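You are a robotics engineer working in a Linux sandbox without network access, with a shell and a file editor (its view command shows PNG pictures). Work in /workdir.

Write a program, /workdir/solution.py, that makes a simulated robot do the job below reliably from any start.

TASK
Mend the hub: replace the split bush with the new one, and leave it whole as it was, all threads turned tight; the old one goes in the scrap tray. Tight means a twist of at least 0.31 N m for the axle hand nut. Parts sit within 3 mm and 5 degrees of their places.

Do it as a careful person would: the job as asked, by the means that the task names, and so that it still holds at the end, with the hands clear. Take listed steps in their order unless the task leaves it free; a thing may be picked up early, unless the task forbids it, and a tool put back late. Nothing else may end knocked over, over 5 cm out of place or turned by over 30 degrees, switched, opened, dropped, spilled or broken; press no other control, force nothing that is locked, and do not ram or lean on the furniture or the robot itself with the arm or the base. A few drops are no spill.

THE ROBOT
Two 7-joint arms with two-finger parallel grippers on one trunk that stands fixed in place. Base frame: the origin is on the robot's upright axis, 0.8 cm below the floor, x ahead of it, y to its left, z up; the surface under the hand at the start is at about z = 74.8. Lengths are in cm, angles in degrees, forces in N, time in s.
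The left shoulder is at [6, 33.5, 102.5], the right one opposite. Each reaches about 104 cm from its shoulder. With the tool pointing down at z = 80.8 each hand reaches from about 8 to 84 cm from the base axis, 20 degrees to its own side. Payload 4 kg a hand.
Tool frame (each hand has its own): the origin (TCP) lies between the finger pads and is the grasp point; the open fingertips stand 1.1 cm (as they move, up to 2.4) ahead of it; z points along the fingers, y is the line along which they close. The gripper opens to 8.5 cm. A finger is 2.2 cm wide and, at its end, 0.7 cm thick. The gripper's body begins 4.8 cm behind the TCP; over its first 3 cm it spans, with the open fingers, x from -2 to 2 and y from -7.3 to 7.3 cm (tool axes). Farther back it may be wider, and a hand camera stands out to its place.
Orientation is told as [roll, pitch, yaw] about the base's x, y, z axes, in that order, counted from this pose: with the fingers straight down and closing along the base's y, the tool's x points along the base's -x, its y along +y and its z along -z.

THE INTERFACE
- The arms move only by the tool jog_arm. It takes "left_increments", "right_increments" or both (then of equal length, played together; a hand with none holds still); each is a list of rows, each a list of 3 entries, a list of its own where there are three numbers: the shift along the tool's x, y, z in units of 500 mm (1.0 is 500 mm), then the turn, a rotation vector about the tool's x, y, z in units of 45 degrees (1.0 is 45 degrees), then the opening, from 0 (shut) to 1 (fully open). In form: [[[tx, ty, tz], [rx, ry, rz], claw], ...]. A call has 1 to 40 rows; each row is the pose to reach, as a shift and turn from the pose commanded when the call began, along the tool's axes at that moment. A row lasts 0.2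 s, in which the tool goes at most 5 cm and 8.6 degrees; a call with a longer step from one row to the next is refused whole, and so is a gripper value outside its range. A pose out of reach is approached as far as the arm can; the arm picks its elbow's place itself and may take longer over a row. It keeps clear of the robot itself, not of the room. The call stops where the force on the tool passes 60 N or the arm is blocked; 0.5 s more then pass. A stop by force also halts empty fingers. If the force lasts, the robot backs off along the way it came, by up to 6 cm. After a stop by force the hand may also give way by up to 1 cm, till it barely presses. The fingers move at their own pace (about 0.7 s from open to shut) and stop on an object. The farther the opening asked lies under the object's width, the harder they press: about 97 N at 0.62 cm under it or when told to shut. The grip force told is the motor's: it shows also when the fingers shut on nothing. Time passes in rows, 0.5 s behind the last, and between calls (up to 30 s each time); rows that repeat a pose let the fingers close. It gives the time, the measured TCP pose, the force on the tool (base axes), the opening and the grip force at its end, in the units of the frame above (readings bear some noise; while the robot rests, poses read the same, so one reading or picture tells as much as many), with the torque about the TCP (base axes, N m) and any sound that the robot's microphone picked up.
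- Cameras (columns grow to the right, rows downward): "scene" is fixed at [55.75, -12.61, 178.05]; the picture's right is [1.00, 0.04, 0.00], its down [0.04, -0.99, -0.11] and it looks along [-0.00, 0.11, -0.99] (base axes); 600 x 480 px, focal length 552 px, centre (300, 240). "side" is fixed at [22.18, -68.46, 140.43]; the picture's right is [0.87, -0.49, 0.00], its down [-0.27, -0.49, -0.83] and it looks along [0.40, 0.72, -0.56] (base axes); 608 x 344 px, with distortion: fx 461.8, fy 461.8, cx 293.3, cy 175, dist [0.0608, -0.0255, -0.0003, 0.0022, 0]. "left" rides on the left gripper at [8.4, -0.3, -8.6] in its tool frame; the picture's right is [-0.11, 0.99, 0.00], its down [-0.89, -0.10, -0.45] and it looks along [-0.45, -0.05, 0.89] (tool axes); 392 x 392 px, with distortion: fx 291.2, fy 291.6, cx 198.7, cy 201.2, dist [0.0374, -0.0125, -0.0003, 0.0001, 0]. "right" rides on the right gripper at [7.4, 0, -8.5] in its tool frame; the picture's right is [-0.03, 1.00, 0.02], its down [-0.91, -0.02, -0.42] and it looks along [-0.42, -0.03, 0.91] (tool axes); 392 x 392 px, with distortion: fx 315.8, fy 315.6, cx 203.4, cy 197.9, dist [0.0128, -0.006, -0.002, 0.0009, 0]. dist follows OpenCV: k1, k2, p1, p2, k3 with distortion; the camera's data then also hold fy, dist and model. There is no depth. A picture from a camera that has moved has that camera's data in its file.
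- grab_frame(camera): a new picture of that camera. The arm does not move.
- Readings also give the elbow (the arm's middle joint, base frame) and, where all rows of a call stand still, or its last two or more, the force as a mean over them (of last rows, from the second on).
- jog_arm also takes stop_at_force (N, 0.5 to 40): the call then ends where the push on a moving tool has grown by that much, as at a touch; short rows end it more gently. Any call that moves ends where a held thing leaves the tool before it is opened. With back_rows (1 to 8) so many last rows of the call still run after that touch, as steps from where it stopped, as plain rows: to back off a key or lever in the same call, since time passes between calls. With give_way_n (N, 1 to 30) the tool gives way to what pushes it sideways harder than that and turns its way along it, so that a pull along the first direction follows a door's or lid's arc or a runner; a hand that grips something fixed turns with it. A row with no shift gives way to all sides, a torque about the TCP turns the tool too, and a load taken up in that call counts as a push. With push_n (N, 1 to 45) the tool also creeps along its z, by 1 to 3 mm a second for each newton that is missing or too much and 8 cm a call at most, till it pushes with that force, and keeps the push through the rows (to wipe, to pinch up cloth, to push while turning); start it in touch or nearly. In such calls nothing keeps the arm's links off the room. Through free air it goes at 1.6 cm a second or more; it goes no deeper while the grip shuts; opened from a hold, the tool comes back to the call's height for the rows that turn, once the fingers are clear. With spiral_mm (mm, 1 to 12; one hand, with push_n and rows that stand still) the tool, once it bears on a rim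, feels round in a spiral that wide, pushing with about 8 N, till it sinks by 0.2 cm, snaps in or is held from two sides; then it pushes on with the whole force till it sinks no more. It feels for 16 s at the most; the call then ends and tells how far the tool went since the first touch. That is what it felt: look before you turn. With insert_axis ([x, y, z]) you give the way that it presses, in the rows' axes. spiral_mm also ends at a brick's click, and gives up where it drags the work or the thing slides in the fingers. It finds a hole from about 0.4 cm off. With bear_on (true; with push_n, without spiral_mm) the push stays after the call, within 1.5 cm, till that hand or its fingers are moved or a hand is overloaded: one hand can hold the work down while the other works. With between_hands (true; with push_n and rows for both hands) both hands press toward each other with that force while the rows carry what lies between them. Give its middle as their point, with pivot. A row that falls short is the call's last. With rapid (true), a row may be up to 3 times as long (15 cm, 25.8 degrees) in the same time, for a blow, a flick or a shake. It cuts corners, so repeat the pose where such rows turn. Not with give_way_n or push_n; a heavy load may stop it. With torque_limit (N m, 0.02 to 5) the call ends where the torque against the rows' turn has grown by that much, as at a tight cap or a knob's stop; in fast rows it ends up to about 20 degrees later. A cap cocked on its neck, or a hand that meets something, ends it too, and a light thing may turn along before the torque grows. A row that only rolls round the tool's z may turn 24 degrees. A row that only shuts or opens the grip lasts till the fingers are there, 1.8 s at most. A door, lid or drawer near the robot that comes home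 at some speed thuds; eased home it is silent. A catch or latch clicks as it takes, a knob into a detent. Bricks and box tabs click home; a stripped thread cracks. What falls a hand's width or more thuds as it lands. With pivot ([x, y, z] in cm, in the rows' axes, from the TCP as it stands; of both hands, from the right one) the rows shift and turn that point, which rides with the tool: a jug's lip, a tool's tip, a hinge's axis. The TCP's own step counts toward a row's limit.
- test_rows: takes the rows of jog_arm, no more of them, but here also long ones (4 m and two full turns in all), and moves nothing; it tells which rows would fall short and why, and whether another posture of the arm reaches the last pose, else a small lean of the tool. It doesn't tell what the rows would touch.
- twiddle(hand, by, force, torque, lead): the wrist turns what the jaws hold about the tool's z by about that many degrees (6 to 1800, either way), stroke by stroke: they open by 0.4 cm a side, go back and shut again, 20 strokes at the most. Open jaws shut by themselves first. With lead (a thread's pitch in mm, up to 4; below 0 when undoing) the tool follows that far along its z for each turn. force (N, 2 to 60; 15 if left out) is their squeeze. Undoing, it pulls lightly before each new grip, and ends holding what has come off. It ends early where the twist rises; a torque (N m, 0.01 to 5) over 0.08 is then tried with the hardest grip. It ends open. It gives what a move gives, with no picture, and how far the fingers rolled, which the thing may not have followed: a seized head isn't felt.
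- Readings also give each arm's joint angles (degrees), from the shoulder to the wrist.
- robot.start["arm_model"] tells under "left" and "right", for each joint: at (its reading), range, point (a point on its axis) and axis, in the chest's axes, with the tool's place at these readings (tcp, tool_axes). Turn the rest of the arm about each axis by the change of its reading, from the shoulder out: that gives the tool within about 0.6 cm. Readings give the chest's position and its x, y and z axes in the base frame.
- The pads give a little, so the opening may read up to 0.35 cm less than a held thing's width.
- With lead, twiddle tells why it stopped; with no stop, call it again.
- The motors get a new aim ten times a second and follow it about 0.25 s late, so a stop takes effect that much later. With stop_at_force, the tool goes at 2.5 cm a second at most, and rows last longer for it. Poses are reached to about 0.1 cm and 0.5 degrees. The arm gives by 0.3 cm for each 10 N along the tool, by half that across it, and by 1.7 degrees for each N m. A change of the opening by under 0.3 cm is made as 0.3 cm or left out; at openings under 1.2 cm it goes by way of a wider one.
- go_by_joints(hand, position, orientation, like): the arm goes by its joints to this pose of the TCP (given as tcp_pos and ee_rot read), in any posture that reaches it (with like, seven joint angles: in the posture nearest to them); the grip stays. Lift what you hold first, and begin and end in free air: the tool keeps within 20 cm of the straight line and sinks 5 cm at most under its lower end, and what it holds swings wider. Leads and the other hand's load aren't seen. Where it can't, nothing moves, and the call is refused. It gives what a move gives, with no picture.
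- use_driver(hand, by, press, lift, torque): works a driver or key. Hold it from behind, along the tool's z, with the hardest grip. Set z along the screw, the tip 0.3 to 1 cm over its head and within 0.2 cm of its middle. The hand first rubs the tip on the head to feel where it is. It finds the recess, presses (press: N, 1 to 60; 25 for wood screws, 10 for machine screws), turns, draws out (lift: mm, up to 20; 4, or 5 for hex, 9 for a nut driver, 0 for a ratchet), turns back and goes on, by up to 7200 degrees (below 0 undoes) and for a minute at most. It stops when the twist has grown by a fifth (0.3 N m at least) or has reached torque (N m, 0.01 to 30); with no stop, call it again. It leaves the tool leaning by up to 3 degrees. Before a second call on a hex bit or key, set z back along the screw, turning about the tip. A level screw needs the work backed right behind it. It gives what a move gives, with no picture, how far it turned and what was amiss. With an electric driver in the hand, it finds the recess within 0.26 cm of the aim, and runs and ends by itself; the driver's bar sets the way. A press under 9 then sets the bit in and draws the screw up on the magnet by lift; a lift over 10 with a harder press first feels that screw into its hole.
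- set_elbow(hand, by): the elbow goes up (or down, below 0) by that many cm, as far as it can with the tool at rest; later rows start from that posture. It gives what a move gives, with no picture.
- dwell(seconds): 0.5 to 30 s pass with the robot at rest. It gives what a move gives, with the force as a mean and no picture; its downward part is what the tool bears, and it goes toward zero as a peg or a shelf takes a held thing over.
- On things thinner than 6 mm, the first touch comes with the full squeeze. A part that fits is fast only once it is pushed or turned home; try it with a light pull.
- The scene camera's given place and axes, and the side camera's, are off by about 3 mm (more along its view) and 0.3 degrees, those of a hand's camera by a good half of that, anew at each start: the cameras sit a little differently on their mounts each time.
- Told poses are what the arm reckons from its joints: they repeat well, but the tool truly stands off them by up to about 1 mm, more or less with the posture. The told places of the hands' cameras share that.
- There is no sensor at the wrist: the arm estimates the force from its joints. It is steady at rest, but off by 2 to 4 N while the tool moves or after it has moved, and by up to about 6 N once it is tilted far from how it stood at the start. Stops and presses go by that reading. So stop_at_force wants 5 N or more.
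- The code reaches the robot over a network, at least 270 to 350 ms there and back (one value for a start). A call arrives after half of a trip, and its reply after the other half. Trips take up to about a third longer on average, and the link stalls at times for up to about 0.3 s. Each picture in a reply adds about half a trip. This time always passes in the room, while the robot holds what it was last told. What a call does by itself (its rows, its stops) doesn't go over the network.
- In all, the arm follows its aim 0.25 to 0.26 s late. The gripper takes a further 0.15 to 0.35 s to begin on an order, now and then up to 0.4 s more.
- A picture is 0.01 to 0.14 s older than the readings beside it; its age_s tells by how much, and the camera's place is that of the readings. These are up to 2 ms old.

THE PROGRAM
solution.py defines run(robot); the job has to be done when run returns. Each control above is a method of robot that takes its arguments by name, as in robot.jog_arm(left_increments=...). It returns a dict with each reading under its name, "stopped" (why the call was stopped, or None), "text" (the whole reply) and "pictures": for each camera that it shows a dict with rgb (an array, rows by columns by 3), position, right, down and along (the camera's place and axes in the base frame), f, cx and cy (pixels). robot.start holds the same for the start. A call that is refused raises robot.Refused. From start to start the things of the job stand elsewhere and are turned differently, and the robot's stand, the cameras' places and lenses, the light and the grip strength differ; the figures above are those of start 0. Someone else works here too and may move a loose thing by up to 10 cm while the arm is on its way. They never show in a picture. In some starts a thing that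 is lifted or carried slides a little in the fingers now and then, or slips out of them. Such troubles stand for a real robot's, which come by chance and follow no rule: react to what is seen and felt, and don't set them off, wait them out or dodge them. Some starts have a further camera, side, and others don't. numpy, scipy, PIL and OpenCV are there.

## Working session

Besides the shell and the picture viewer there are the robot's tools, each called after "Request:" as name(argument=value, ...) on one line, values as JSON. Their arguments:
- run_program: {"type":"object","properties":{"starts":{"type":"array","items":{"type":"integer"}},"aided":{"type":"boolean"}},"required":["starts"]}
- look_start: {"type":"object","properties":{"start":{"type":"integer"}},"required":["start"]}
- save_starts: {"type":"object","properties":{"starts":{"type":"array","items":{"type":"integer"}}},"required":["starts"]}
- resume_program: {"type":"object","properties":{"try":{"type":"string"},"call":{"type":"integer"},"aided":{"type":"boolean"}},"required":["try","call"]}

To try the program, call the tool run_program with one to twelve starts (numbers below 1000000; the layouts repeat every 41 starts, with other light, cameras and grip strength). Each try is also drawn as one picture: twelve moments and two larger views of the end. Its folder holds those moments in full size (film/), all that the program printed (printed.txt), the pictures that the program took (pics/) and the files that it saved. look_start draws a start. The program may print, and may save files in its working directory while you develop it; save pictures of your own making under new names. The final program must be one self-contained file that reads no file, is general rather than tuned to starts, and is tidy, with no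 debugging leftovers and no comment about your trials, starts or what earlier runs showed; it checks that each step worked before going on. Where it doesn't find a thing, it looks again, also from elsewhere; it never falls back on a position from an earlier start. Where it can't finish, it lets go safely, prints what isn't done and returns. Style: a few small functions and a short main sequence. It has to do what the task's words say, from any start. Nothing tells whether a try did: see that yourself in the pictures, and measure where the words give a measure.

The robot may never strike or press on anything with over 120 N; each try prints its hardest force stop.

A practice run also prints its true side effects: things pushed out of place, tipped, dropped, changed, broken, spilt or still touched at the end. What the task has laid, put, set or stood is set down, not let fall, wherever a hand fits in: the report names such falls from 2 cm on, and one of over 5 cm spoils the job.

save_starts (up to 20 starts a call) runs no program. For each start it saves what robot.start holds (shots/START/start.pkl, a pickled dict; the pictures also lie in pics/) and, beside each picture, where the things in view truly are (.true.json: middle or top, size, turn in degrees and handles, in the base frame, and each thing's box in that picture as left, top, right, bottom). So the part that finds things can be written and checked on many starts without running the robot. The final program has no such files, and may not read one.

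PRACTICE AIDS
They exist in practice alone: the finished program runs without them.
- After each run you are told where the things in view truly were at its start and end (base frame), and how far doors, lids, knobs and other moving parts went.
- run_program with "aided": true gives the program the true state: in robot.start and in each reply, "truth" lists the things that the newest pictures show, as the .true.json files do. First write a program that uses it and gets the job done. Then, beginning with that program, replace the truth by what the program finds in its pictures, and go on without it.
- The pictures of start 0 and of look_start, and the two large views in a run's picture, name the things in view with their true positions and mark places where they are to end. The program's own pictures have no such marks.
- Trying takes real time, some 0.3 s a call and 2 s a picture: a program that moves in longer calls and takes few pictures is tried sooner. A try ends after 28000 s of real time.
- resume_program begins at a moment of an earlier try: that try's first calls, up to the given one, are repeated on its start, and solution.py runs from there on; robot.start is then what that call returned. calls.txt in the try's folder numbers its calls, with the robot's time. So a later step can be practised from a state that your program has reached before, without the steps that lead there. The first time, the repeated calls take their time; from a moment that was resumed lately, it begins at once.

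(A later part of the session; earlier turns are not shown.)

View /workdir/pics/m.png

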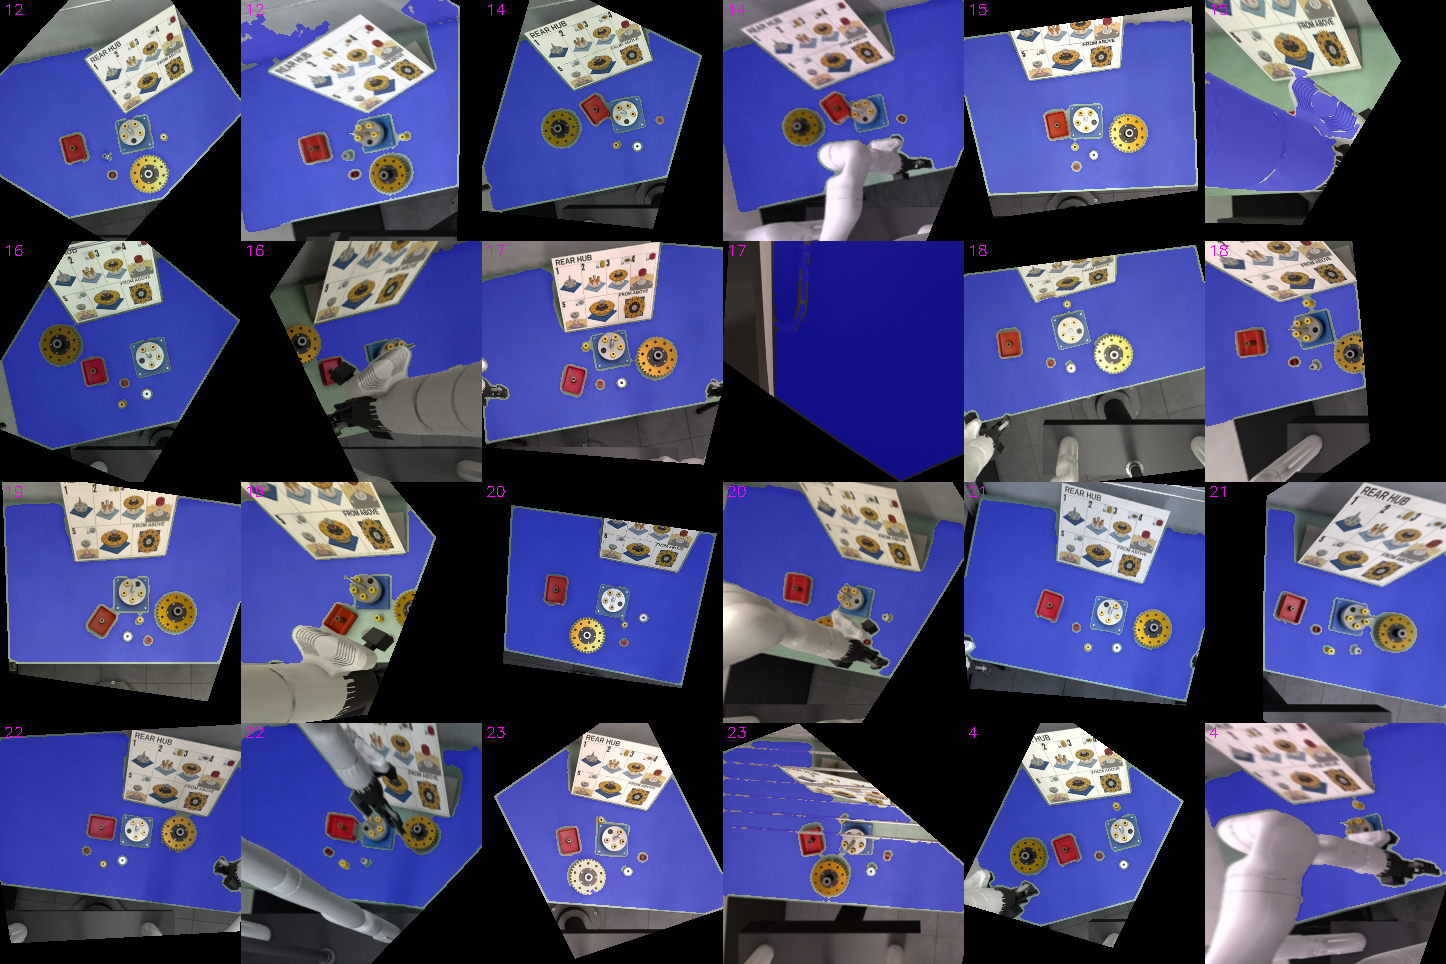

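```bash
cd /workdir && wc -l src/*.py src_old/*.py && cat src/0_*.py src/1_*.py 2>/dev/null
```

```text
  164 src/1_geometry.py
  214 src/2_vision.py
  116 src/3_arm.py
  206 src/4_bench.py
  328 src/5_job.py
  151 src_old/1_geometry.py
  179 src_old/2_vision.py
  120 src_old/3_arm.py
  184 src_old/4_bench.py
  293 src_old/5_job.py
 1955 total
"""Mend the rear hub: strip it, swap the split bush for the new one and build it up again.

The arm nearest to the hub does the work. The fixed camera gives rough places; exact ones come
from fitting the parts' circular edges in the hand camera's pictures. Units: cm, degrees, N.
"""
from contextlib import suppress
from copy import copy
from itertools import chain
from typing import NamedTuple

import cv2
import numpy as np
from numpy.linalg import norm
from scipy import ndimage
from scipy.optimize import least_squares
from scipy.spatial.transform import Rotation

AHEAD, ACROSS, UP = np.eye(3)
TOOL_AXES = np.diag([-1.0, 1.0, -1.0])  # of a hand with no roll, pitch or yaw
FULL_OPENING, FINGER_WIDTH = 8.5, 2.2
HAND_LENGTH = 30.95  # wrist to TCP
REACH = 73.0  # shoulder to wrist
EASY_POSTURE = [-15, 0, 15, 100, 0, 75, 0]  # elbow on top, all joints far from their ends
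ROUGH_TABLE_HEIGHT = 74.0  # only aims the first look
LOOKOUT_HEIGHT = 34.0  # of the TCP over the table; clears the leaflet
TIGHTENING_TORQUE = 0.6  # N m; at least 0.31 is asked for

# The hub's proportions. Heights count from the table; all are multiplied by the measured scale.
SEAT_CIRCLE, HOLE_CIRCLE, HOLE_RADIUS, DISC_RADIUS = 4.09, 7.0, 0.68, 4.77
THREAD_MOUTH, AXLE_TOP, THREAD_PITCH = 10.7, 12.0, 0.175
TRAY_SIZE, TRAY_FLOOR = (9.6, 12.4), 0.4

# Hue ranges.
YELLOW, BROWN, RED = (30, 72), (8, 55), (-35, 20)


class Trouble(Exception):
    """A step has not worked."""


class Retry(Trouble):
    """A part was missed, lost or badly held: it has to be found and taken again."""


def first(sightings, what):
    for sighting in sightings:
        return sighting
    raise Trouble(f"{what} is nowhere to be seen")


# ---------------------------------------------------------------- geometry

def turn(vector):
    return Rotation.from_rotvec(vector, degrees=True).as_matrix()


def wrap(angle, period=360):
    return (angle + period / 2) % period - period / 2


def bearing(vector):
    return np.degrees(np.arctan2(vector[1], vector[0]))


def direction(angle):
    angle = np.radians(angle)
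    return np.stack([np.cos(angle), np.sin(angle), 0 * angle], -1)


def apart(a, b):
    """Distance as seen from above."""
    return norm((a - b)[..., :2], axis=-1)


def at_height(point, z):
    return np.array([point[0], point[1], z])


def level_grid(centre, half, cell):
    steps = np.arange(-round(half / cell), round(half / cell) + 1) * cell
    return centre + steps[:, None, None] * AHEAD + steps[None, :, None] * ACROSS


class Pose(NamedTuple):
    """Place and attitude of a part's foot or of the TCP; upright is the identity."""
    pos: np.ndarray
    rot: np.ndarray = np.eye(3)

    def __matmul__(self, other):
        return Pose(self.apply(other.pos), self.rot @ other.rot)

    def apply(self, points):
        return points @ self.rot.T + self.pos

    def inverse(self):
        return Pose(-self.pos @ self.rot, self.rot.T)

    def raised(self, height):
        return Pose(self.pos + height * UP, self.rot)

    def at_height(self, z):
        return Pose(at_height(self.pos, z), self.rot)

    def turned(self, angle):
        return Pose(self.pos, self.rot @ turn(angle * UP))

    def nudged(self, change):
        return self @ Pose(change[:3], turn(change[3:]))

    @property
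    def lean(self):
        axis = np.cross(UP, self.rot[:, 2])
        return axis / max(norm(axis), 1e-9) * np.degrees(np.arctan2(norm(axis), self.rot[2, 2]))

    @property
    def yaw(self):
        return bearing((turn(-self.lean) @ self.rot)[:, 0])


def upright(pos, yaw=0.0):
    return Pose(pos, turn(yaw * UP))


def circle(radius, height, centre=np.zeros(3), count=40):
    """Rows of a point and its tangent."""
    angles = np.arange(count) * 360 / count
    return np.hstack([centre + radius * direction(angles) + height * UP, direction(angles + 90)])


def placed(outline, pose, scale):
    return np.hstack([pose.apply(outline[:, :3] * scale), outline[:, 3:] @ pose.rot.T])


class Part:
    """A round thing: its radius and height, the height of its foot on the hub, the width at which it is
    gripped, the height of the fingertips over its foot, and the radii of the edges on its top."""

    def __init__(self, name, hue, radius, height, seat=0.0, width=0.0, grip=0.0, rings=(), more=()):
        self.name, self.hue, self.radius, self.height = name, hue, radius, height
        self.seat, self.width, self.grip, self.rings = seat, width, grip, rings
        self.outline = np.vstack([np.empty((0, 6)), *(circle(ring, height) for ring in rings), *more])
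        self.standing, self.fallen = self, None

    def may_fall(self, outline, grip, quarters):
        """Adds how the part looks and is gripped once fallen over, and how many quarter turns right it."""
        self.fallen = copy(self)
        self.fallen.outline, self.fallen.grip, self.fallen.quarters = outline, grip, quarters
        return self


PLATE = 2.6  # the sprocket's face over the ends of its pins
COLLAR_UP = np.vstack([circle(0.62, 1.7), circle(1.5, 1.7)])
ON_ITS_SIDE = placed(np.vstack([circle(1.27, -1.28), circle(1.27, 1.28)]), Pose(1.3 * UP, turn(90 * ACROSS)), 1)

SPROCKET = Part("sprocket", YELLOW, 9.1, 4.6, 3.8, 4.2, PLATE + 0.3, (1.13, 1.9),
                [circle(DISC_RADIUS, PLATE + 0.03, count=60)]
                + [circle(HOLE_RADIUS, PLATE, HOLE_CIRCLE * direction(a), 20) for a in range(18, 360, 36)])
NUT = Part("hand nut", None, 2.1, 1.7, 9.8, 4.1, 0.25, (0.62, 1.81)).may_fall(COLLAR_UP, 0.25, 2)
SPACER = Part("spacer", RED, 1.6, 1.4, 8.4, 3.1, 0.2, (1.1, 1.55))
OLD_BUSH = Part("split bush", BROWN, 1.3, 2.6, 2.8, 2.6, 1.55, (0.6, 0.79, 1.23)).may_fall(ON_ITS_SIDE, 0.4, 1)
NEW_BUSH = Part("new bush", YELLOW, 1.3, 2.6, 2.8, 2.6, 1.55, (0.6, 0.79, 1.23)).may_fall(ON_ITS_SIDE, 0.4, 1)
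TRAY = Part("scrap tray", RED, 7.5, 2.9)
```

```bash
cd /workdir && cat src/2_*.py
```

```text
# ---------------------------------------------------------------- vision

class View:
    """One picture with its camera; mount is a correction (shift, turn) to the camera's told place."""

    def __init__(self, picture, mount=np.zeros(6)):
        self.data = picture
        self.rgb = cv2.GaussianBlur(picture["rgb"].astype(np.float32), (0, 0), 0.6)
        self.remount(mount)

    def remount(self, mount):
        told = np.column_stack([self.data[key] for key in ("right", "down", "along")])
        self.axes, self.eye = told @ turn(mount[3:]), self.data["position"] + told @ mount[:3]

    def within(self, frame):
        """The same view in the coordinates of a frame."""
        view = copy(self)
        view.eye, view.axes = frame.inverse() @ Pose(self.eye, self.axes)
        return view

    def project(self, points):
        data, local = self.data, (points - self.eye) @ self.axes
        x, y = np.moveaxis(np.clip(local[..., :2] / np.maximum(local[..., 2:], 1e-3), -1.2, 1.2), -1, 0)
        k1, k2, p1, p2, k3 = data.get("dist", np.zeros(5))
        r2 = x * x + y * y
        gain = 1 + r2 * (k1 + r2 * (k2 + r2 * k3))
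        u = x * gain + 2 * p1 * x * y + p2 * (r2 + 2 * x * x)
        v = y * gain + 2 * p2 * x * y + p1 * (r2 + 2 * y * y)
        return np.stack([data["f"] * u + data["cx"], data.get("fy", data["f"]) * v + data["cy"]], -1) - 0.5

    def sample(self, pixels):
        """Colours at a 2-D array of pixels; NaN outside the picture."""
        pixels = pixels.astype(np.float32)
        colours = cv2.remap(self.rgb, pixels, None, cv2.INTER_LINEAR)
        colours[((pixels < 0) | (pixels > np.array(self.rgb.shape[1::-1]) - 1)).any(-1)] = np.nan
        return colours

    def colours(self, points):
        return self.sample(self.project(points).reshape(len(points), -1, 2)).reshape(points.shape)

    def edges(self, outline, span):
        """The best edge within span pixels across each outline point: pixel, normal and weight."""
        pixels = self.project(outline[:, :3])
        along = self.project(outline[:, :3] + 0.01 * outline[:, 3:]) - pixels
        normals = along[:, ::-1] * [1, -1] / (norm(along, axis=1, keepdims=True) + 1e-9)
        steps = np.arange(-span - 1, span + 1.1, 0.5)
        profiles = self.sample(pixels[:, None] + steps[:, None] * normals[:, None])
        slope = np.nan_to_num(norm(profiles[:, 2:] - profiles[:, :-2], axis=2))
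        before, here, after, steps = slope[:, :-2], slope[:, 1:-1], slope[:, 2:], steps[2:-2]
        peaks = here * (here >= np.maximum(before, after))
        best = np.arange(len(pixels)), np.argmax(np.sqrt(peaks) * np.exp(-0.5 * (steps / span) ** 2), axis=1)
        fine = 0.25 * (before - after)[best] / np.minimum((before - 2 * here + after)[best], -1e-6)
        shift = steps[best[1]] + np.clip(fine, -0.25, 0.25)
        return pixels + shift[:, None] * normals, normals, np.clip((peaks[best] - 2) / 6, 0, 1)


def has_hue(colours, hues, saturation=0.4):
    hsv = cv2.cvtColor(np.nan_to_num(colours).reshape(-1, 1, 3), cv2.COLOR_RGB2HSV).reshape(colours.shape)
    return ((hsv[..., 0] - hues[0]) % 360 < hues[1] - hues[0]) & (hsv[..., 1] > saturation) & (hsv[..., 2] > 25)


def fit_edges(views, outline_for, spreads, spans=(4, 2, 2)):
    """Finds the numbers, near zero by their spreads, for which outline_for lies on the pictures' edges.
    Also gives the share of the outline that does."""
    spreads = np.array(spreads, float)
    free, numbers = spreads > 0, np.zeros(len(spreads))

    def misses(values):
        numbers[free] = values
        points = outline_for(numbers)[:, :3]
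        return ((np.vstack([view.project(points) for view in views]) - pixels) * normals).sum(1)

    def cost(values):
        miss = misses(values)
        robust = np.sign(miss) * span / 5 * np.sqrt(np.log1p((5 * miss / span) ** 2))
        return np.concatenate([weights * robust, values / spreads[free]])

    for span in spans:
        outline = outline_for(numbers)
        pixels, normals, weights = map(np.concatenate, zip(*[view.edges(outline, span) for view in views]))
        left = misses(least_squares(cost, numbers[free], max_nfev=15).x)
    return numbers, np.mean(weights * (abs(left) < 0.8))


def fit_pose(views, outline, pose, scale, spreads, spans=(4, 2, 2)):
    """Refines a pose; spreads tell how far it may shift along and turn about its own axes."""
    change, share = fit_edges(views, lambda c: placed(outline, pose.nudged(c), scale), spreads, spans)
    return pose.nudged(change), share


def ring_score(colours, cell, radii):
    """How well the edges of rings with these radii show round each cell of a grid of colours."""
    slope_x, slope_y = np.nan_to_num(np.gradient(colours, axis=(0, 1)))
    edges = ((slope_x + 1j * slope_y) ** 2).sum(-1)
    edges /= abs(edges) + 4000 * cell ** 2
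    offsets = level_grid(np.zeros(3), max(radii) + 2 * cell, cell) @ [1, 1j, 0]
    bands = [np.exp(-((abs(offsets) - radius) / cell) ** 2) for radius in radii]
    kernel = sum(band / band.sum() for band in bands) / len(bands) * np.exp(2j * np.angle(offsets))
    return sum(cv2.filter2D(part(edges).copy(), -1, part(kernel).copy()) for part in (np.real, np.imag))


def share_round(mask, cell, inner, outer):
    """The share of a mask between two radii round each cell."""
    zone = abs(norm(level_grid(np.zeros(3), outer, cell), axis=-1) - (inner + outer) / 2) <= (outer - inner) / 2
    return cv2.filter2D(mask.astype(np.float32), -1, zone / zone.sum())


def best_places(grid, score, spacing, least, count):
    """The highest peaks of a score, best first; spacing is in cells."""
    peaks = (score == ndimage.maximum_filter(score, spacing)) & (score > least)
    return grid[peaks][np.argsort(-score[peaks])[:count]]


def patches(grid, mask, least, most):
    """The points of each connected patch of a mask whose area lies in a range, largest first."""
    labels, count = ndimage.label(mask)
    areas = np.bincount(labels.ravel())[1:] * apart(grid[0, 0], grid[0, 1]) ** 2
    return [grid[labels == k + 1] for k in np.argsort(-areas) if least < areas[k] < most]


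def sprocket_sightings(view, grid):
    """Places in a level grid where a yellow ring as large as the sprocket shows."""
    cell, yellow = apart(grid[0, 0], grid[0, 1]), has_hue(view.colours(grid), YELLOW, 0.33)
    inside, ring, outside = (share_round(yellow, cell, *zone) for zone in ((0, 4), (5.3, 8), (10.5, 13)))
    return best_places(grid, ring - inside - outside, round(15 / cell), 0.25, 2)


def sprocket_yaw(view, centre, scale):
    """The bearing of a pin, from the ten holes and the five bolt heads round the centre of the face."""
    grid = level_grid(centre, scale * SPROCKET.radius, 0.07)
    score = ring_score(view.colours(grid), 0.07, [scale * HOLE_RADIUS])
    holes = best_places(grid, score * (abs(apart(grid, centre) - scale * HOLE_CIRCLE) < 0.7), 40, 0, 7)
    yaw = bearing(direction(10 * bearing((holes - centre).T)).sum(0)) / 10 + 18

    def bolt_brightness(angle):
        heads = centre + scale * (SEAT_CIRCLE * direction(angle + 72 * np.arange(5)) + 0.25 * UP)
        return np.sort(np.nan_to_num(view.colours(heads)).min(1))[1:4].sum()

    return max(yaw, yaw + 36, key=bolt_brightness)


def fit_sprocket(view, face, scales):
    """Share, pose and scale of the sprocket whose face lies roughly at the given pose."""
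    view, grid = view.within(face), level_grid(np.zeros(3), 9, 0.1)
    colours = view.colours(grid)
    scores = np.array([ring_score(colours, 0.1, [scale * DISC_RADIUS]) for scale in scales])
    best, row, column = np.unravel_index(np.argmax(scores * (norm(grid, axis=-1) < 2.5)), scores.shape)
    centre, scale = grid[row, column], scales[best]
    pose = upright(centre - scale * PLATE * UP, sprocket_yaw(view, centre, scale))
    pose, share = fit_pose([view], SPROCKET.outline, pose, scale, [1, 1, 1, 8, 8, 5], (8, 6, 4, 2, 2))
    return share, face @ pose, scale


def see_sprocket(view, foot, scales, leans):
    """Yields pose and scale of what looks like the sprocket near foot, leaning about as one of leans."""
    for rough in sprocket_sightings(view, level_grid(foot + PLATE * UP, 25, 0.25)):
        fits = (fit_sprocket(view, Pose(rough, turn(lean)), scales) for lean in leans)
        share, pose, scale = max(fits, key=lambda fit: fit[0])
        if share > 0.55:
            yield pose, scale


def see_part(views, part, foot, scale, cell=0.1):
    """Yields the places near foot, at any height, where two views agree on something like a small part."""
    radii = scale * np.array(part.rings)
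    grids = np.array([level_grid(foot + z * UP, 14, cell) for z in np.arange(1, scale * AXLE_TOP + 2, 0.3)])

    def scores(view, grid):
        colours = view.colours(grid)
        tinted = has_hue(colours, part.hue, 0.3) if part.hue else ~has_hue(colours, (0, 360))
        top = ring_score(colours, cell, radii) * (share_round(tinted, cell, *radii[-2:]) > 0.5)
        return top, share_round(tinted, cell, 0, 1.15 * part.radius) - share_round(tinted, cell, 1.5 * part.radius, 3.5)

    tops, bodies = np.swapaxes([np.min([scores(view, grid) for view in views], 0) for grid in grids], 0, 1)
    spacing = 2 * len(grids), 30, 30
    yield from best_places(grids, tops, spacing, 0.45, 3) - scale * part.height * UP
    yield from best_places(grids, bodies, spacing, 0.5, 3) - scale * part.height / 2 * UP


def make_out(views, part, pose, scale):
    """Whether the part at about this pose is standing or fallen, and its exact pose."""
    spreads = [0.5, 0.5, 0.5] + [5 * (part is SPROCKET)] * 2 + [10]
    guesses = [(part, pose)] + [(part.fallen, pose.turned(angle)) for angle in range(0, 180, 20) if part.fallen]
    fits = [(*fit_pose(views, shape.outline, guess, scale, spreads, (10, 6, 4, 2, 2)), shape)
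            for shape, guess in guesses]
    pose, _, shape = max(fits, key=lambda fit: fit[1])
    return shape, pose


def see_tray(view, foot):
    """Yields the pose of the tray if all of it shows near foot."""
    grid = level_grid(foot + TRAY.height * UP, 25, 0.2)
    red = has_hue(view.colours(grid), RED, 0.3)
    for patch in patches(grid, ndimage.binary_opening(ndimage.binary_fill_holes(red), iterations=8), 70, 180):
        centre, size, angle = cv2.minAreaRect(patch[:, :2].astype(np.float32))
        if np.allclose(sorted(size), TRAY_SIZE, rtol=0.2):
            yield upright(at_height(centre, foot[2]), angle + 90 * (size[0] > size[1]))


def bare_table(view, grid, hub):
    """Where in the grid the picture shows the table top that lies round the hub."""
    logs = np.log(cv2.GaussianBlur(np.nan_to_num(view.colours(grid)), (0, 0), 1) + 8)
    around = (abs(apart(grid, hub) - 20) < 6) & (logs.min(-1) > 3)

    def alike(change):
        return (norm(change - change.mean(-1, keepdims=True), axis=-1) < 0.075) & (abs(change.mean(-1)) < 0.45)

    commonest = max((logs[around][alike(logs[around] - colour)] for colour in logs[around][::40]), key=len)
    smooth = norm(np.gradient(logs.mean(-1)), axis=0) < 0.06
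    labels, _ = ndimage.label(ndimage.binary_opening(alike(logs - np.median(commonest, axis=0)) & smooth, iterations=2))
    sizes = np.bincount(labels[around], weights=labels[around] > 0)
    return np.isin(labels, np.flatnonzero(sizes > 0.2 * sizes.max()))
```

```bash
cd /workdir && cat src/3_*.py src/4_*.py
```

```text
# ---------------------------------------------------------------- the arm

def finger_length(width):
    """How far the fingertips stand ahead of the TCP at this opening."""
    return 2.4 - 1.3 * ((width - 1) / 7.5) ** 2


class Arm:
    """One arm. Moves are reckoned from the measured pose, so a repeat takes out what is left over."""

    def __init__(self, robot, side, rest):
        self.robot, self.side, self.rest = robot, side, rest
        self.shoulder = np.add(robot.start["chest position"], robot.start["arm_model"][side]["point"][1])
        self.opening, self.mount = FULL_OPENING, np.zeros(6)
        self.read(robot.start)

    def read(self, reply):
        """Takes in the readings of a reply and tells why its call was stopped."""
        pos, angles, elbow, self.width, self.force = (
            np.array(reply[f"{self.side}_{name}"])
            for name in ("tcp_pos", "ee_rot", "elbow", "gripper_width", "contact_force"))
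        self.pose = Pose(pos, Rotation.from_euler("xyz", angles, degrees=True).as_matrix())
        untwisted = bearing(self.pose.apply(HAND_LENGTH * UP) - elbow) + 180
        self.yaw = untwisted + wrap(self.pose.yaw - untwisted)
        return reply["stopped"] or ""

    def easy_yaw(self, point):
        """The yaw that leaves the wrist in the middle of its range, with the camera on the far side."""
        return bearing(point - self.shoulder) + 180

    def reaching(self, pose, pivot, farthest=np.inf):
        """The pose, leant back about pivot just enough to be within reach, with its x no more than farthest."""
        leans = turn(np.arange(0, 55, 0.1)[:, None] * direction(self.easy_yaw(pivot) + 90))
        places = pivot + leans @ (pose.pos - pivot)
        spans = norm(pivot + leans @ (pose.apply(HAND_LENGTH * UP) - pivot) - self.shoulder, axis=1)
        best = np.argmin(np.maximum(spans - REACH, 0) + np.maximum(places[:, 0] - farthest, 0))
        return Pose(places[best], leans[best] @ pose.rot)

    def jog(self, poses, **options):
        axes = self.pose.rot @ TOOL_AXES
        rows = [[((pose.pos - self.pose.pos) @ axes / 50).tolist(),
                 (Rotation.from_matrix(axes.T @ pose.rot @ TOOL_AXES).as_rotvec(degrees=True) / 45).tolist(),
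                 self.opening / FULL_OPENING] for pose in poses]
        stopped = self.read(self.robot.jog_arm(**{f"{self.side}_increments": rows}, **options))
        if "left the tool" in stopped and not self.opening:
            raise Retry("the part slipped out of the fingers")
        return stopped

    def move(self, target, step, **options):
        """Goes straight toward the target, step cm a row, and tells why it stopped short."""
        easy = self.easy_yaw(target.pos)
        shift, tilt = target.pos - self.pose.pos, target.lean - self.pose.lean
        twist = easy + wrap(target.yaw - easy) - self.yaw
        count = int(max(norm(shift) / step, (abs(twist) + norm(tilt)) / 7)) + 1
        path = [Pose(self.pose.pos + k * shift, turn(self.pose.lean + k * tilt)).turned(self.yaw + k * twist)
                for k in np.minimum(np.arange(1, count + 2) / count, 1)]
        for row in range(0, len(path), 40):
            stopped = self.jog(path[row:row + 40], **options)
            if stopped:
                break
        return stopped

    def go(self, target, step=3.0, tolerance=0.3):
        """Moves through free air."""
        target = self.reaching(target, target.pos)
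        for _ in range(3):
            stopped = self.move(target, step)
            if stopped or norm(self.pose.pos - target.pos) < tolerance:
                break
        if norm(self.pose.pos - target.pos) > 1.5:
            raise Retry(f"the arm did not get where it was sent: {stopped}")

    def feel(self, target, step=0.25, force=7):
        """Moves slowly and tells whether it touched something on the way."""
        return bool(self.move(self.reaching(target, target.pos), step, stop_at_force=force))

    def rise(self, height, step=3.0):
        if self.pose.pos[2] < height - 0.3:
            self.go(self.pose.at_height(height), step)

    def push(self, poses, force, **options):
        """Goes through the poses while bearing straight down with the force; below zero it pulls up."""
        axis = -np.sign(force) * UP @ self.pose.rot @ TOOL_AXES
        self.jog(poses, push_n=abs(force), insert_axis=axis.tolist(), **options)

    def press(self, force, **options):
        """Bears down with the force, then eases off."""
        unloaded = self.force[2]
        self.push([self.pose] * 8, force, **options)
        self.jog([self.pose.raised(0.03 * max(self.force[2] - unloaded - 3, 0))] * 2)

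    def lower_elbow(self):
        """Swings the elbow aside from its highest place, which leaves the shoulder more strength for a load."""
        for rise in (30, -12):
            self.read(self.robot.set_elbow(hand=self.side, by=rise))

    def unwind(self):
        angles = Rotation.from_matrix(self.pose.rot).as_euler("xyz", degrees=True)
        with suppress(self.robot.Refused):
            self.read(self.robot.go_by_joints(hand=self.side, position=self.pose.pos.tolist(),
                                              orientation=angles.tolist(), like=EASY_POSTURE))

    def set_opening(self, opening):
        if opening != self.opening:
            self.opening = opening
            self.jog([self.pose] * 3)

    def twiddle(self, **options):
        stopped = self.read(self.robot.twiddle(hand=self.side, force=20, **options))
        self.opening = 0 if "still held" in stopped else float(self.width)
        return stopped

    def picture(self):
        return View(self.robot.grab_frame(camera=self.side)["pictures"][self.side], self.mount)


# ---------------------------------------------------------------- looking

class Bench:
    """What is known of the work place, and the looking that keeps it up to date."""

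    def __init__(self, robot):
        self.robot, self.table, self.scale = robot, ROUGH_TABLE_HEIGHT, 1.0
        scene = View(robot.start["pictures"]["scene"])
        middle = scene.eye + scene.axes[:, 2] * (self.table - scene.eye[2]) / scene.axes[2, 2]
        self.grid = level_grid(middle, 60, 0.5)
        self.arms = [Arm(robot, side, np.array([33, sign * np.clip(sign * middle[1] + 42, 30, 55),
                                                self.table + LOOKOUT_HEIGHT]))
                     for side, sign in (("left", 1), ("right", -1))]
        self.hub, self.bare, self.bush_seat = Pose(middle), None, None
        self.places = {}  # where the loose things on the table were last seen or left

    @property
    def arm(self):
        return self.arms[0]

    @property
    def axle_top(self):
        return self.table + AXLE_TOP * self.scale

    @property
    def clear_height(self):
        """With the TCP this high, a held part clears the axle."""
        return self.axle_top + 7.5

    def choose_arm(self):
        self.arms.sort(key=lambda arm: apart(arm.shoulder, self.hub.pos))

    def picture(self, camera):
        return View(self.robot.grab_frame(camera=camera)["pictures"][camera])

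    def fixed_views(self):
        return (self.picture(camera) for camera in ("scene", "side") if camera in self.robot.start["pictures"])

    def lookouts(self):
        """Places on and round the hub from which to search, as far as the arm gets."""
        points = self.hub.pos + np.vstack([np.zeros(3), 20 * direction(np.arange(0, 360, 45))])
        return points[abs(apart(points, self.arm.shoulder) - 62) < 30]

    def travel(self, target):
        """Goes to a pose of the TCP: up, across, and feeling its way down."""
        height = max(self.clear_height, target.pos[2])
        self.arm.rise(self.clear_height)
        self.arm.go(target.at_height(height))
        if height > target.pos[2] + 0.5 and self.arm.feel(target, 1.0, 12):
            raise Retry("something is in the hand's way")

    def look_at(self, point, height=LOOKOUT_HEIGHT, twist=0):
        """A picture from over the point; the hand keeps out from under any shelf behind the hub."""
        point = at_height(point, self.table)
        above = upright(point + height * UP, self.arm.easy_yaw(point) + twist)
        self.travel(self.arm.reaching(above, point, self.hub.pos[0] + 3).at_height(self.table + height))
        return self.arm.picture()

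    def go_aside(self, arm):
        """Takes an arm clear of the work place and of the fixed cameras' view of it."""
        arm.rise(self.clear_height)
        arm.go(upright(arm.rest, arm.easy_yaw(arm.rest)))

    def survey(self):
        """Finds the hub roughly, picks the arm for it and maps the bare table."""
        for arm in self.arms:
            self.go_aside(arm)
        self.choose_arm()
        views = chain(self.fixed_views(), map(self.look_at, self.lookouts()))
        face = self.grid + (SPROCKET.seat + PLATE) * UP
        centre = first((centre for view in views for centre in sprocket_sightings(view, face)), "the hub")
        self.hub = Pose(at_height(centre, self.table))
        self.go_aside(self.arm)
        self.choose_arm()
        self.arm.unwind()
        self.bare = bare_table(self.picture("scene"), self.grid, self.hub.pos)

    def touch_table(self):
        spot = self.free_spot(NUT)
        self.arm.set_opening(3.0)
        self.travel(spot.raised(7))
        if not self.arm.feel(spot.raised(-2), 0.4):
            raise Trouble("the table is not to be felt")
        self.arm.go(self.arm.pose.raised(0.7))
        self.arm.feel(spot.raised(-2), 0.08)
        self.table = self.arm.pose.pos[2] - finger_length(3.0)

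    def measure_hub(self):
        """Fits the hub's place, turn and size, and the hand camera's mount, to pictures from all round."""
        foot, scales = at_height(self.hub.pos, self.table + SPROCKET.seat), np.arange(0.84, 1.17, 0.02)
        looks = (self.look_at(foot, 27, twist) for twist in (0, 90, -90))
        pose, scale = first((seen for view in looks for seen in see_sprocket(view, foot, scales, [0 * UP])), "the hub")
        views = [self.look_at(pose.pos, height, twist) for height, twist in ((28, 0), (19, -120), (19, 120), (19, 0))]

        def outline_for(change):
            self.hub = upright(at_height(pose.pos[:2] + change[:2], self.table), pose.yaw + change[2])
            self.scale, self.arm.mount = scale + change[3], change[4:]
            for view in views:
                view.remount(self.arm.mount)
            return placed(SPROCKET.outline, self.hub.raised(SPROCKET.seat * self.scale), self.scale)

        _, share = fit_edges(views, outline_for, [1, 1, 5, 0.05] + [0.2] * 6, (10, 8, 6, 4, 2, 2))
        if share < 0.45:
            raise Trouble("the pictures of the hub don't agree")

    def facing(self, pose):
        """The pose, turned about its own axis to the yaw that is easiest for the wrist."""
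        return pose.turned(self.arm.easy_yaw(pose.pos) - pose.yaw)

    def on_map(self, values, points):
        return ndimage.map_coordinates(values, (points - self.grid[0, 0])[:, :2].T / 0.5, order=1)

    def room(self, part):
        """For each cell of the grid, the distance to the table's edge or to anything but the part."""
        taken = ~self.bare | ndimage.binary_opening(
            has_hue(self.picture("scene").colours(self.grid), (RED[0], YELLOW[1])))
        for thing, pose in self.places.items():
            taken[apart(self.grid, pose.pos) < thing.radius + (thing is part) + 0.5] = thing is not part
        taken |= apart(self.grid, self.hub.pos) < SPROCKET.radius * self.scale
        return ndimage.distance_transform_edt(~taken) * 0.5

    def free_spot(self, part, margin=6.0):
        """A bare place for the part, near the hub and in easy reach. Small parts leave the sprocket its room."""
        span, room = apart(self.grid, self.arm.shoulder), self.room(part)
        if part is not SPROCKET and not self.bush_seat:
            room = np.minimum(room, apart(self.grid, self.free_spot(SPROCKET).pos) - SPROCKET.radius - 2)
        in_reach = (span > (51 if part is SPROCKET else 38)) & (span < 66)
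        spare = room * in_reach - part.radius * self.scale
        wanted = min(3.5 if part is SPROCKET else margin, spare.max())
        if wanted < 1.5:
            raise Trouble(f"there is no room for the {part.name}")
        cost = np.where(spare >= wanted, apart(self.grid, self.hub.pos) + 0.2 * span, np.inf)
        return self.facing(Pose(at_height(self.grid.reshape(-1, 3)[cost.argmin()], self.table)))

    def behind_leaflet(self, point):
        hidden = self.on_map(ndimage.distance_transform_edt(~self.bare) * 0.5, point[None])[0] > 3.5
        return hidden and point[0] > self.hub.pos[0] + 8 and apart(point, self.hub.pos) > 15

    def likely_places(self, thing):
        """Where the thing was last, then where the fixed cameras show its like on the table, then all round."""
        if thing in self.places:
            yield self.places[thing].pos
        self.go_aside(self.arm)
        grid, area = self.grid + thing.height / 2 * UP, np.pi * thing.radius ** 2
        near = (abs(apart(grid, self.hub.pos) - 29) < 22) & (grid[..., 0] < self.hub.pos[0] + 25)
        for view in list(self.fixed_views()):
            bare = bare_table(view, grid, self.hub.pos)
            mask = has_hue(view.colours(grid), thing.hue, 0.33) if thing.hue else ~bare
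            found = patches(grid, mask & near, area / 6, area * 4)
            bareness = [bare[apart(grid, patch.mean(0)) < thing.radius + 4].mean() for patch in found]
            yield from (found[k].mean(0) for k in np.argsort(bareness)[::-1] if bareness[k] > 0.2)
        yield from self.lookouts()

    def others(self, part):
        """Where things stand that could be taken for the part."""
        seats = self.hub.apply(self.scale * SEAT_CIRCLE * direction(np.arange(0, 360, 72)))
        return ([pose.pos for thing, pose in self.places.items() if thing not in (part, TRAY)]
                + [seat for seat in seats if part.name.endswith("bush") and apart(seat, self.bush_seat.pos) > 1])

    def search(self, part):
        """Looks at one likely place after another; yields each pose where the part seems to be, and the views."""
        for point in self.likely_places(part):
            foot = at_height(point, self.table)
            if part is SPROCKET:  # it looks larger the higher it lies
                view, sizes = self.look_at(point), self.scale * np.arange(0.88, 1.2, 0.03)
                leans = [0 * UP] + [tilt * direction(angle) for tilt in (18, 36) for angle in range(0, 360, 30)]
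                for pose, size in see_sprocket(view, foot + 3 * UP, sizes, leans):
                    yield Pose(view.eye + (pose.pos - view.eye) * self.scale / size, pose.rot), [view]
                continue
            views = [self.look_at(point, twist=twist) for twist in (-60, 60)]
            for place in see_part(views, part, foot, self.scale):
                if not self.behind_leaflet(place) and all(apart(place, other) > 1 for other in self.others(part)):
                    yield Pose(place), views

    def find_tray(self):
        sightings = (pose for point in self.likely_places(TRAY)
                     for pose in see_tray(self.look_at(point), at_height(point, self.table)))
        self.places[TRAY] = first(sightings, "the scrap tray")
        return self.places[TRAY]

    def plumb(self, part, pose, low, high, play=0.02):
        """Sees at which height, from low to high over pose, the part is; play lets it lie to one side."""
        view = self.arm.picture()
        spreads = [play, play, 0.2 * (high > low)] + [2 * (part is SPROCKET)] * 3
        pose, share = max((fit_pose([view], part.outline, pose.raised(height), self.scale, spreads)
                           for height in np.arange(low, high + 0.1, 0.2)), key=lambda fit: fit[1])
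        if share < 0.3:
            raise Retry(f"the {part.name} is not seen where it should be")
        return pose

    def find_split_bush(self):
        """The seat with the bush that isn't yellow, turned so that the fingers miss its neighbours."""
        views = [self.look_at(self.hub.pos, 19, twist) for twist in (-100, 100, 0)]
        seats = [upright(SEAT_CIRCLE * direction(angle) + OLD_BUSH.seat * UP, angle) for angle in range(0, 360, 72)]
        outline = np.vstack([placed(OLD_BUSH.outline, seat, 1) for seat in seats])
        self.hub, share = fit_pose(views, outline, self.hub, self.scale, [0.1, 0.1, 0, 0, 0, 2])
        seats = [self.hub @ Pose(seat.pos * self.scale, seat.rot) for seat in seats]
        face = circle(1.0, OLD_BUSH.height)[:, :3] * self.scale
        yellowness = [max(np.median(np.nan_to_num(view.colours(seat.apply(face))) @ [0, 1, -1]) for view in views)
                      for seat in seats]
        if share < 0.4 or min(yellowness) > 0.7 * sorted(yellowness)[1]:
            raise Trouble("the split bush is not to be told from the others")
        seat = seats[np.argmin(yellowness)]
        return seat.turned(np.clip(wrap(self.arm.easy_yaw(seat.pos) - seat.yaw), -22, 22))
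```

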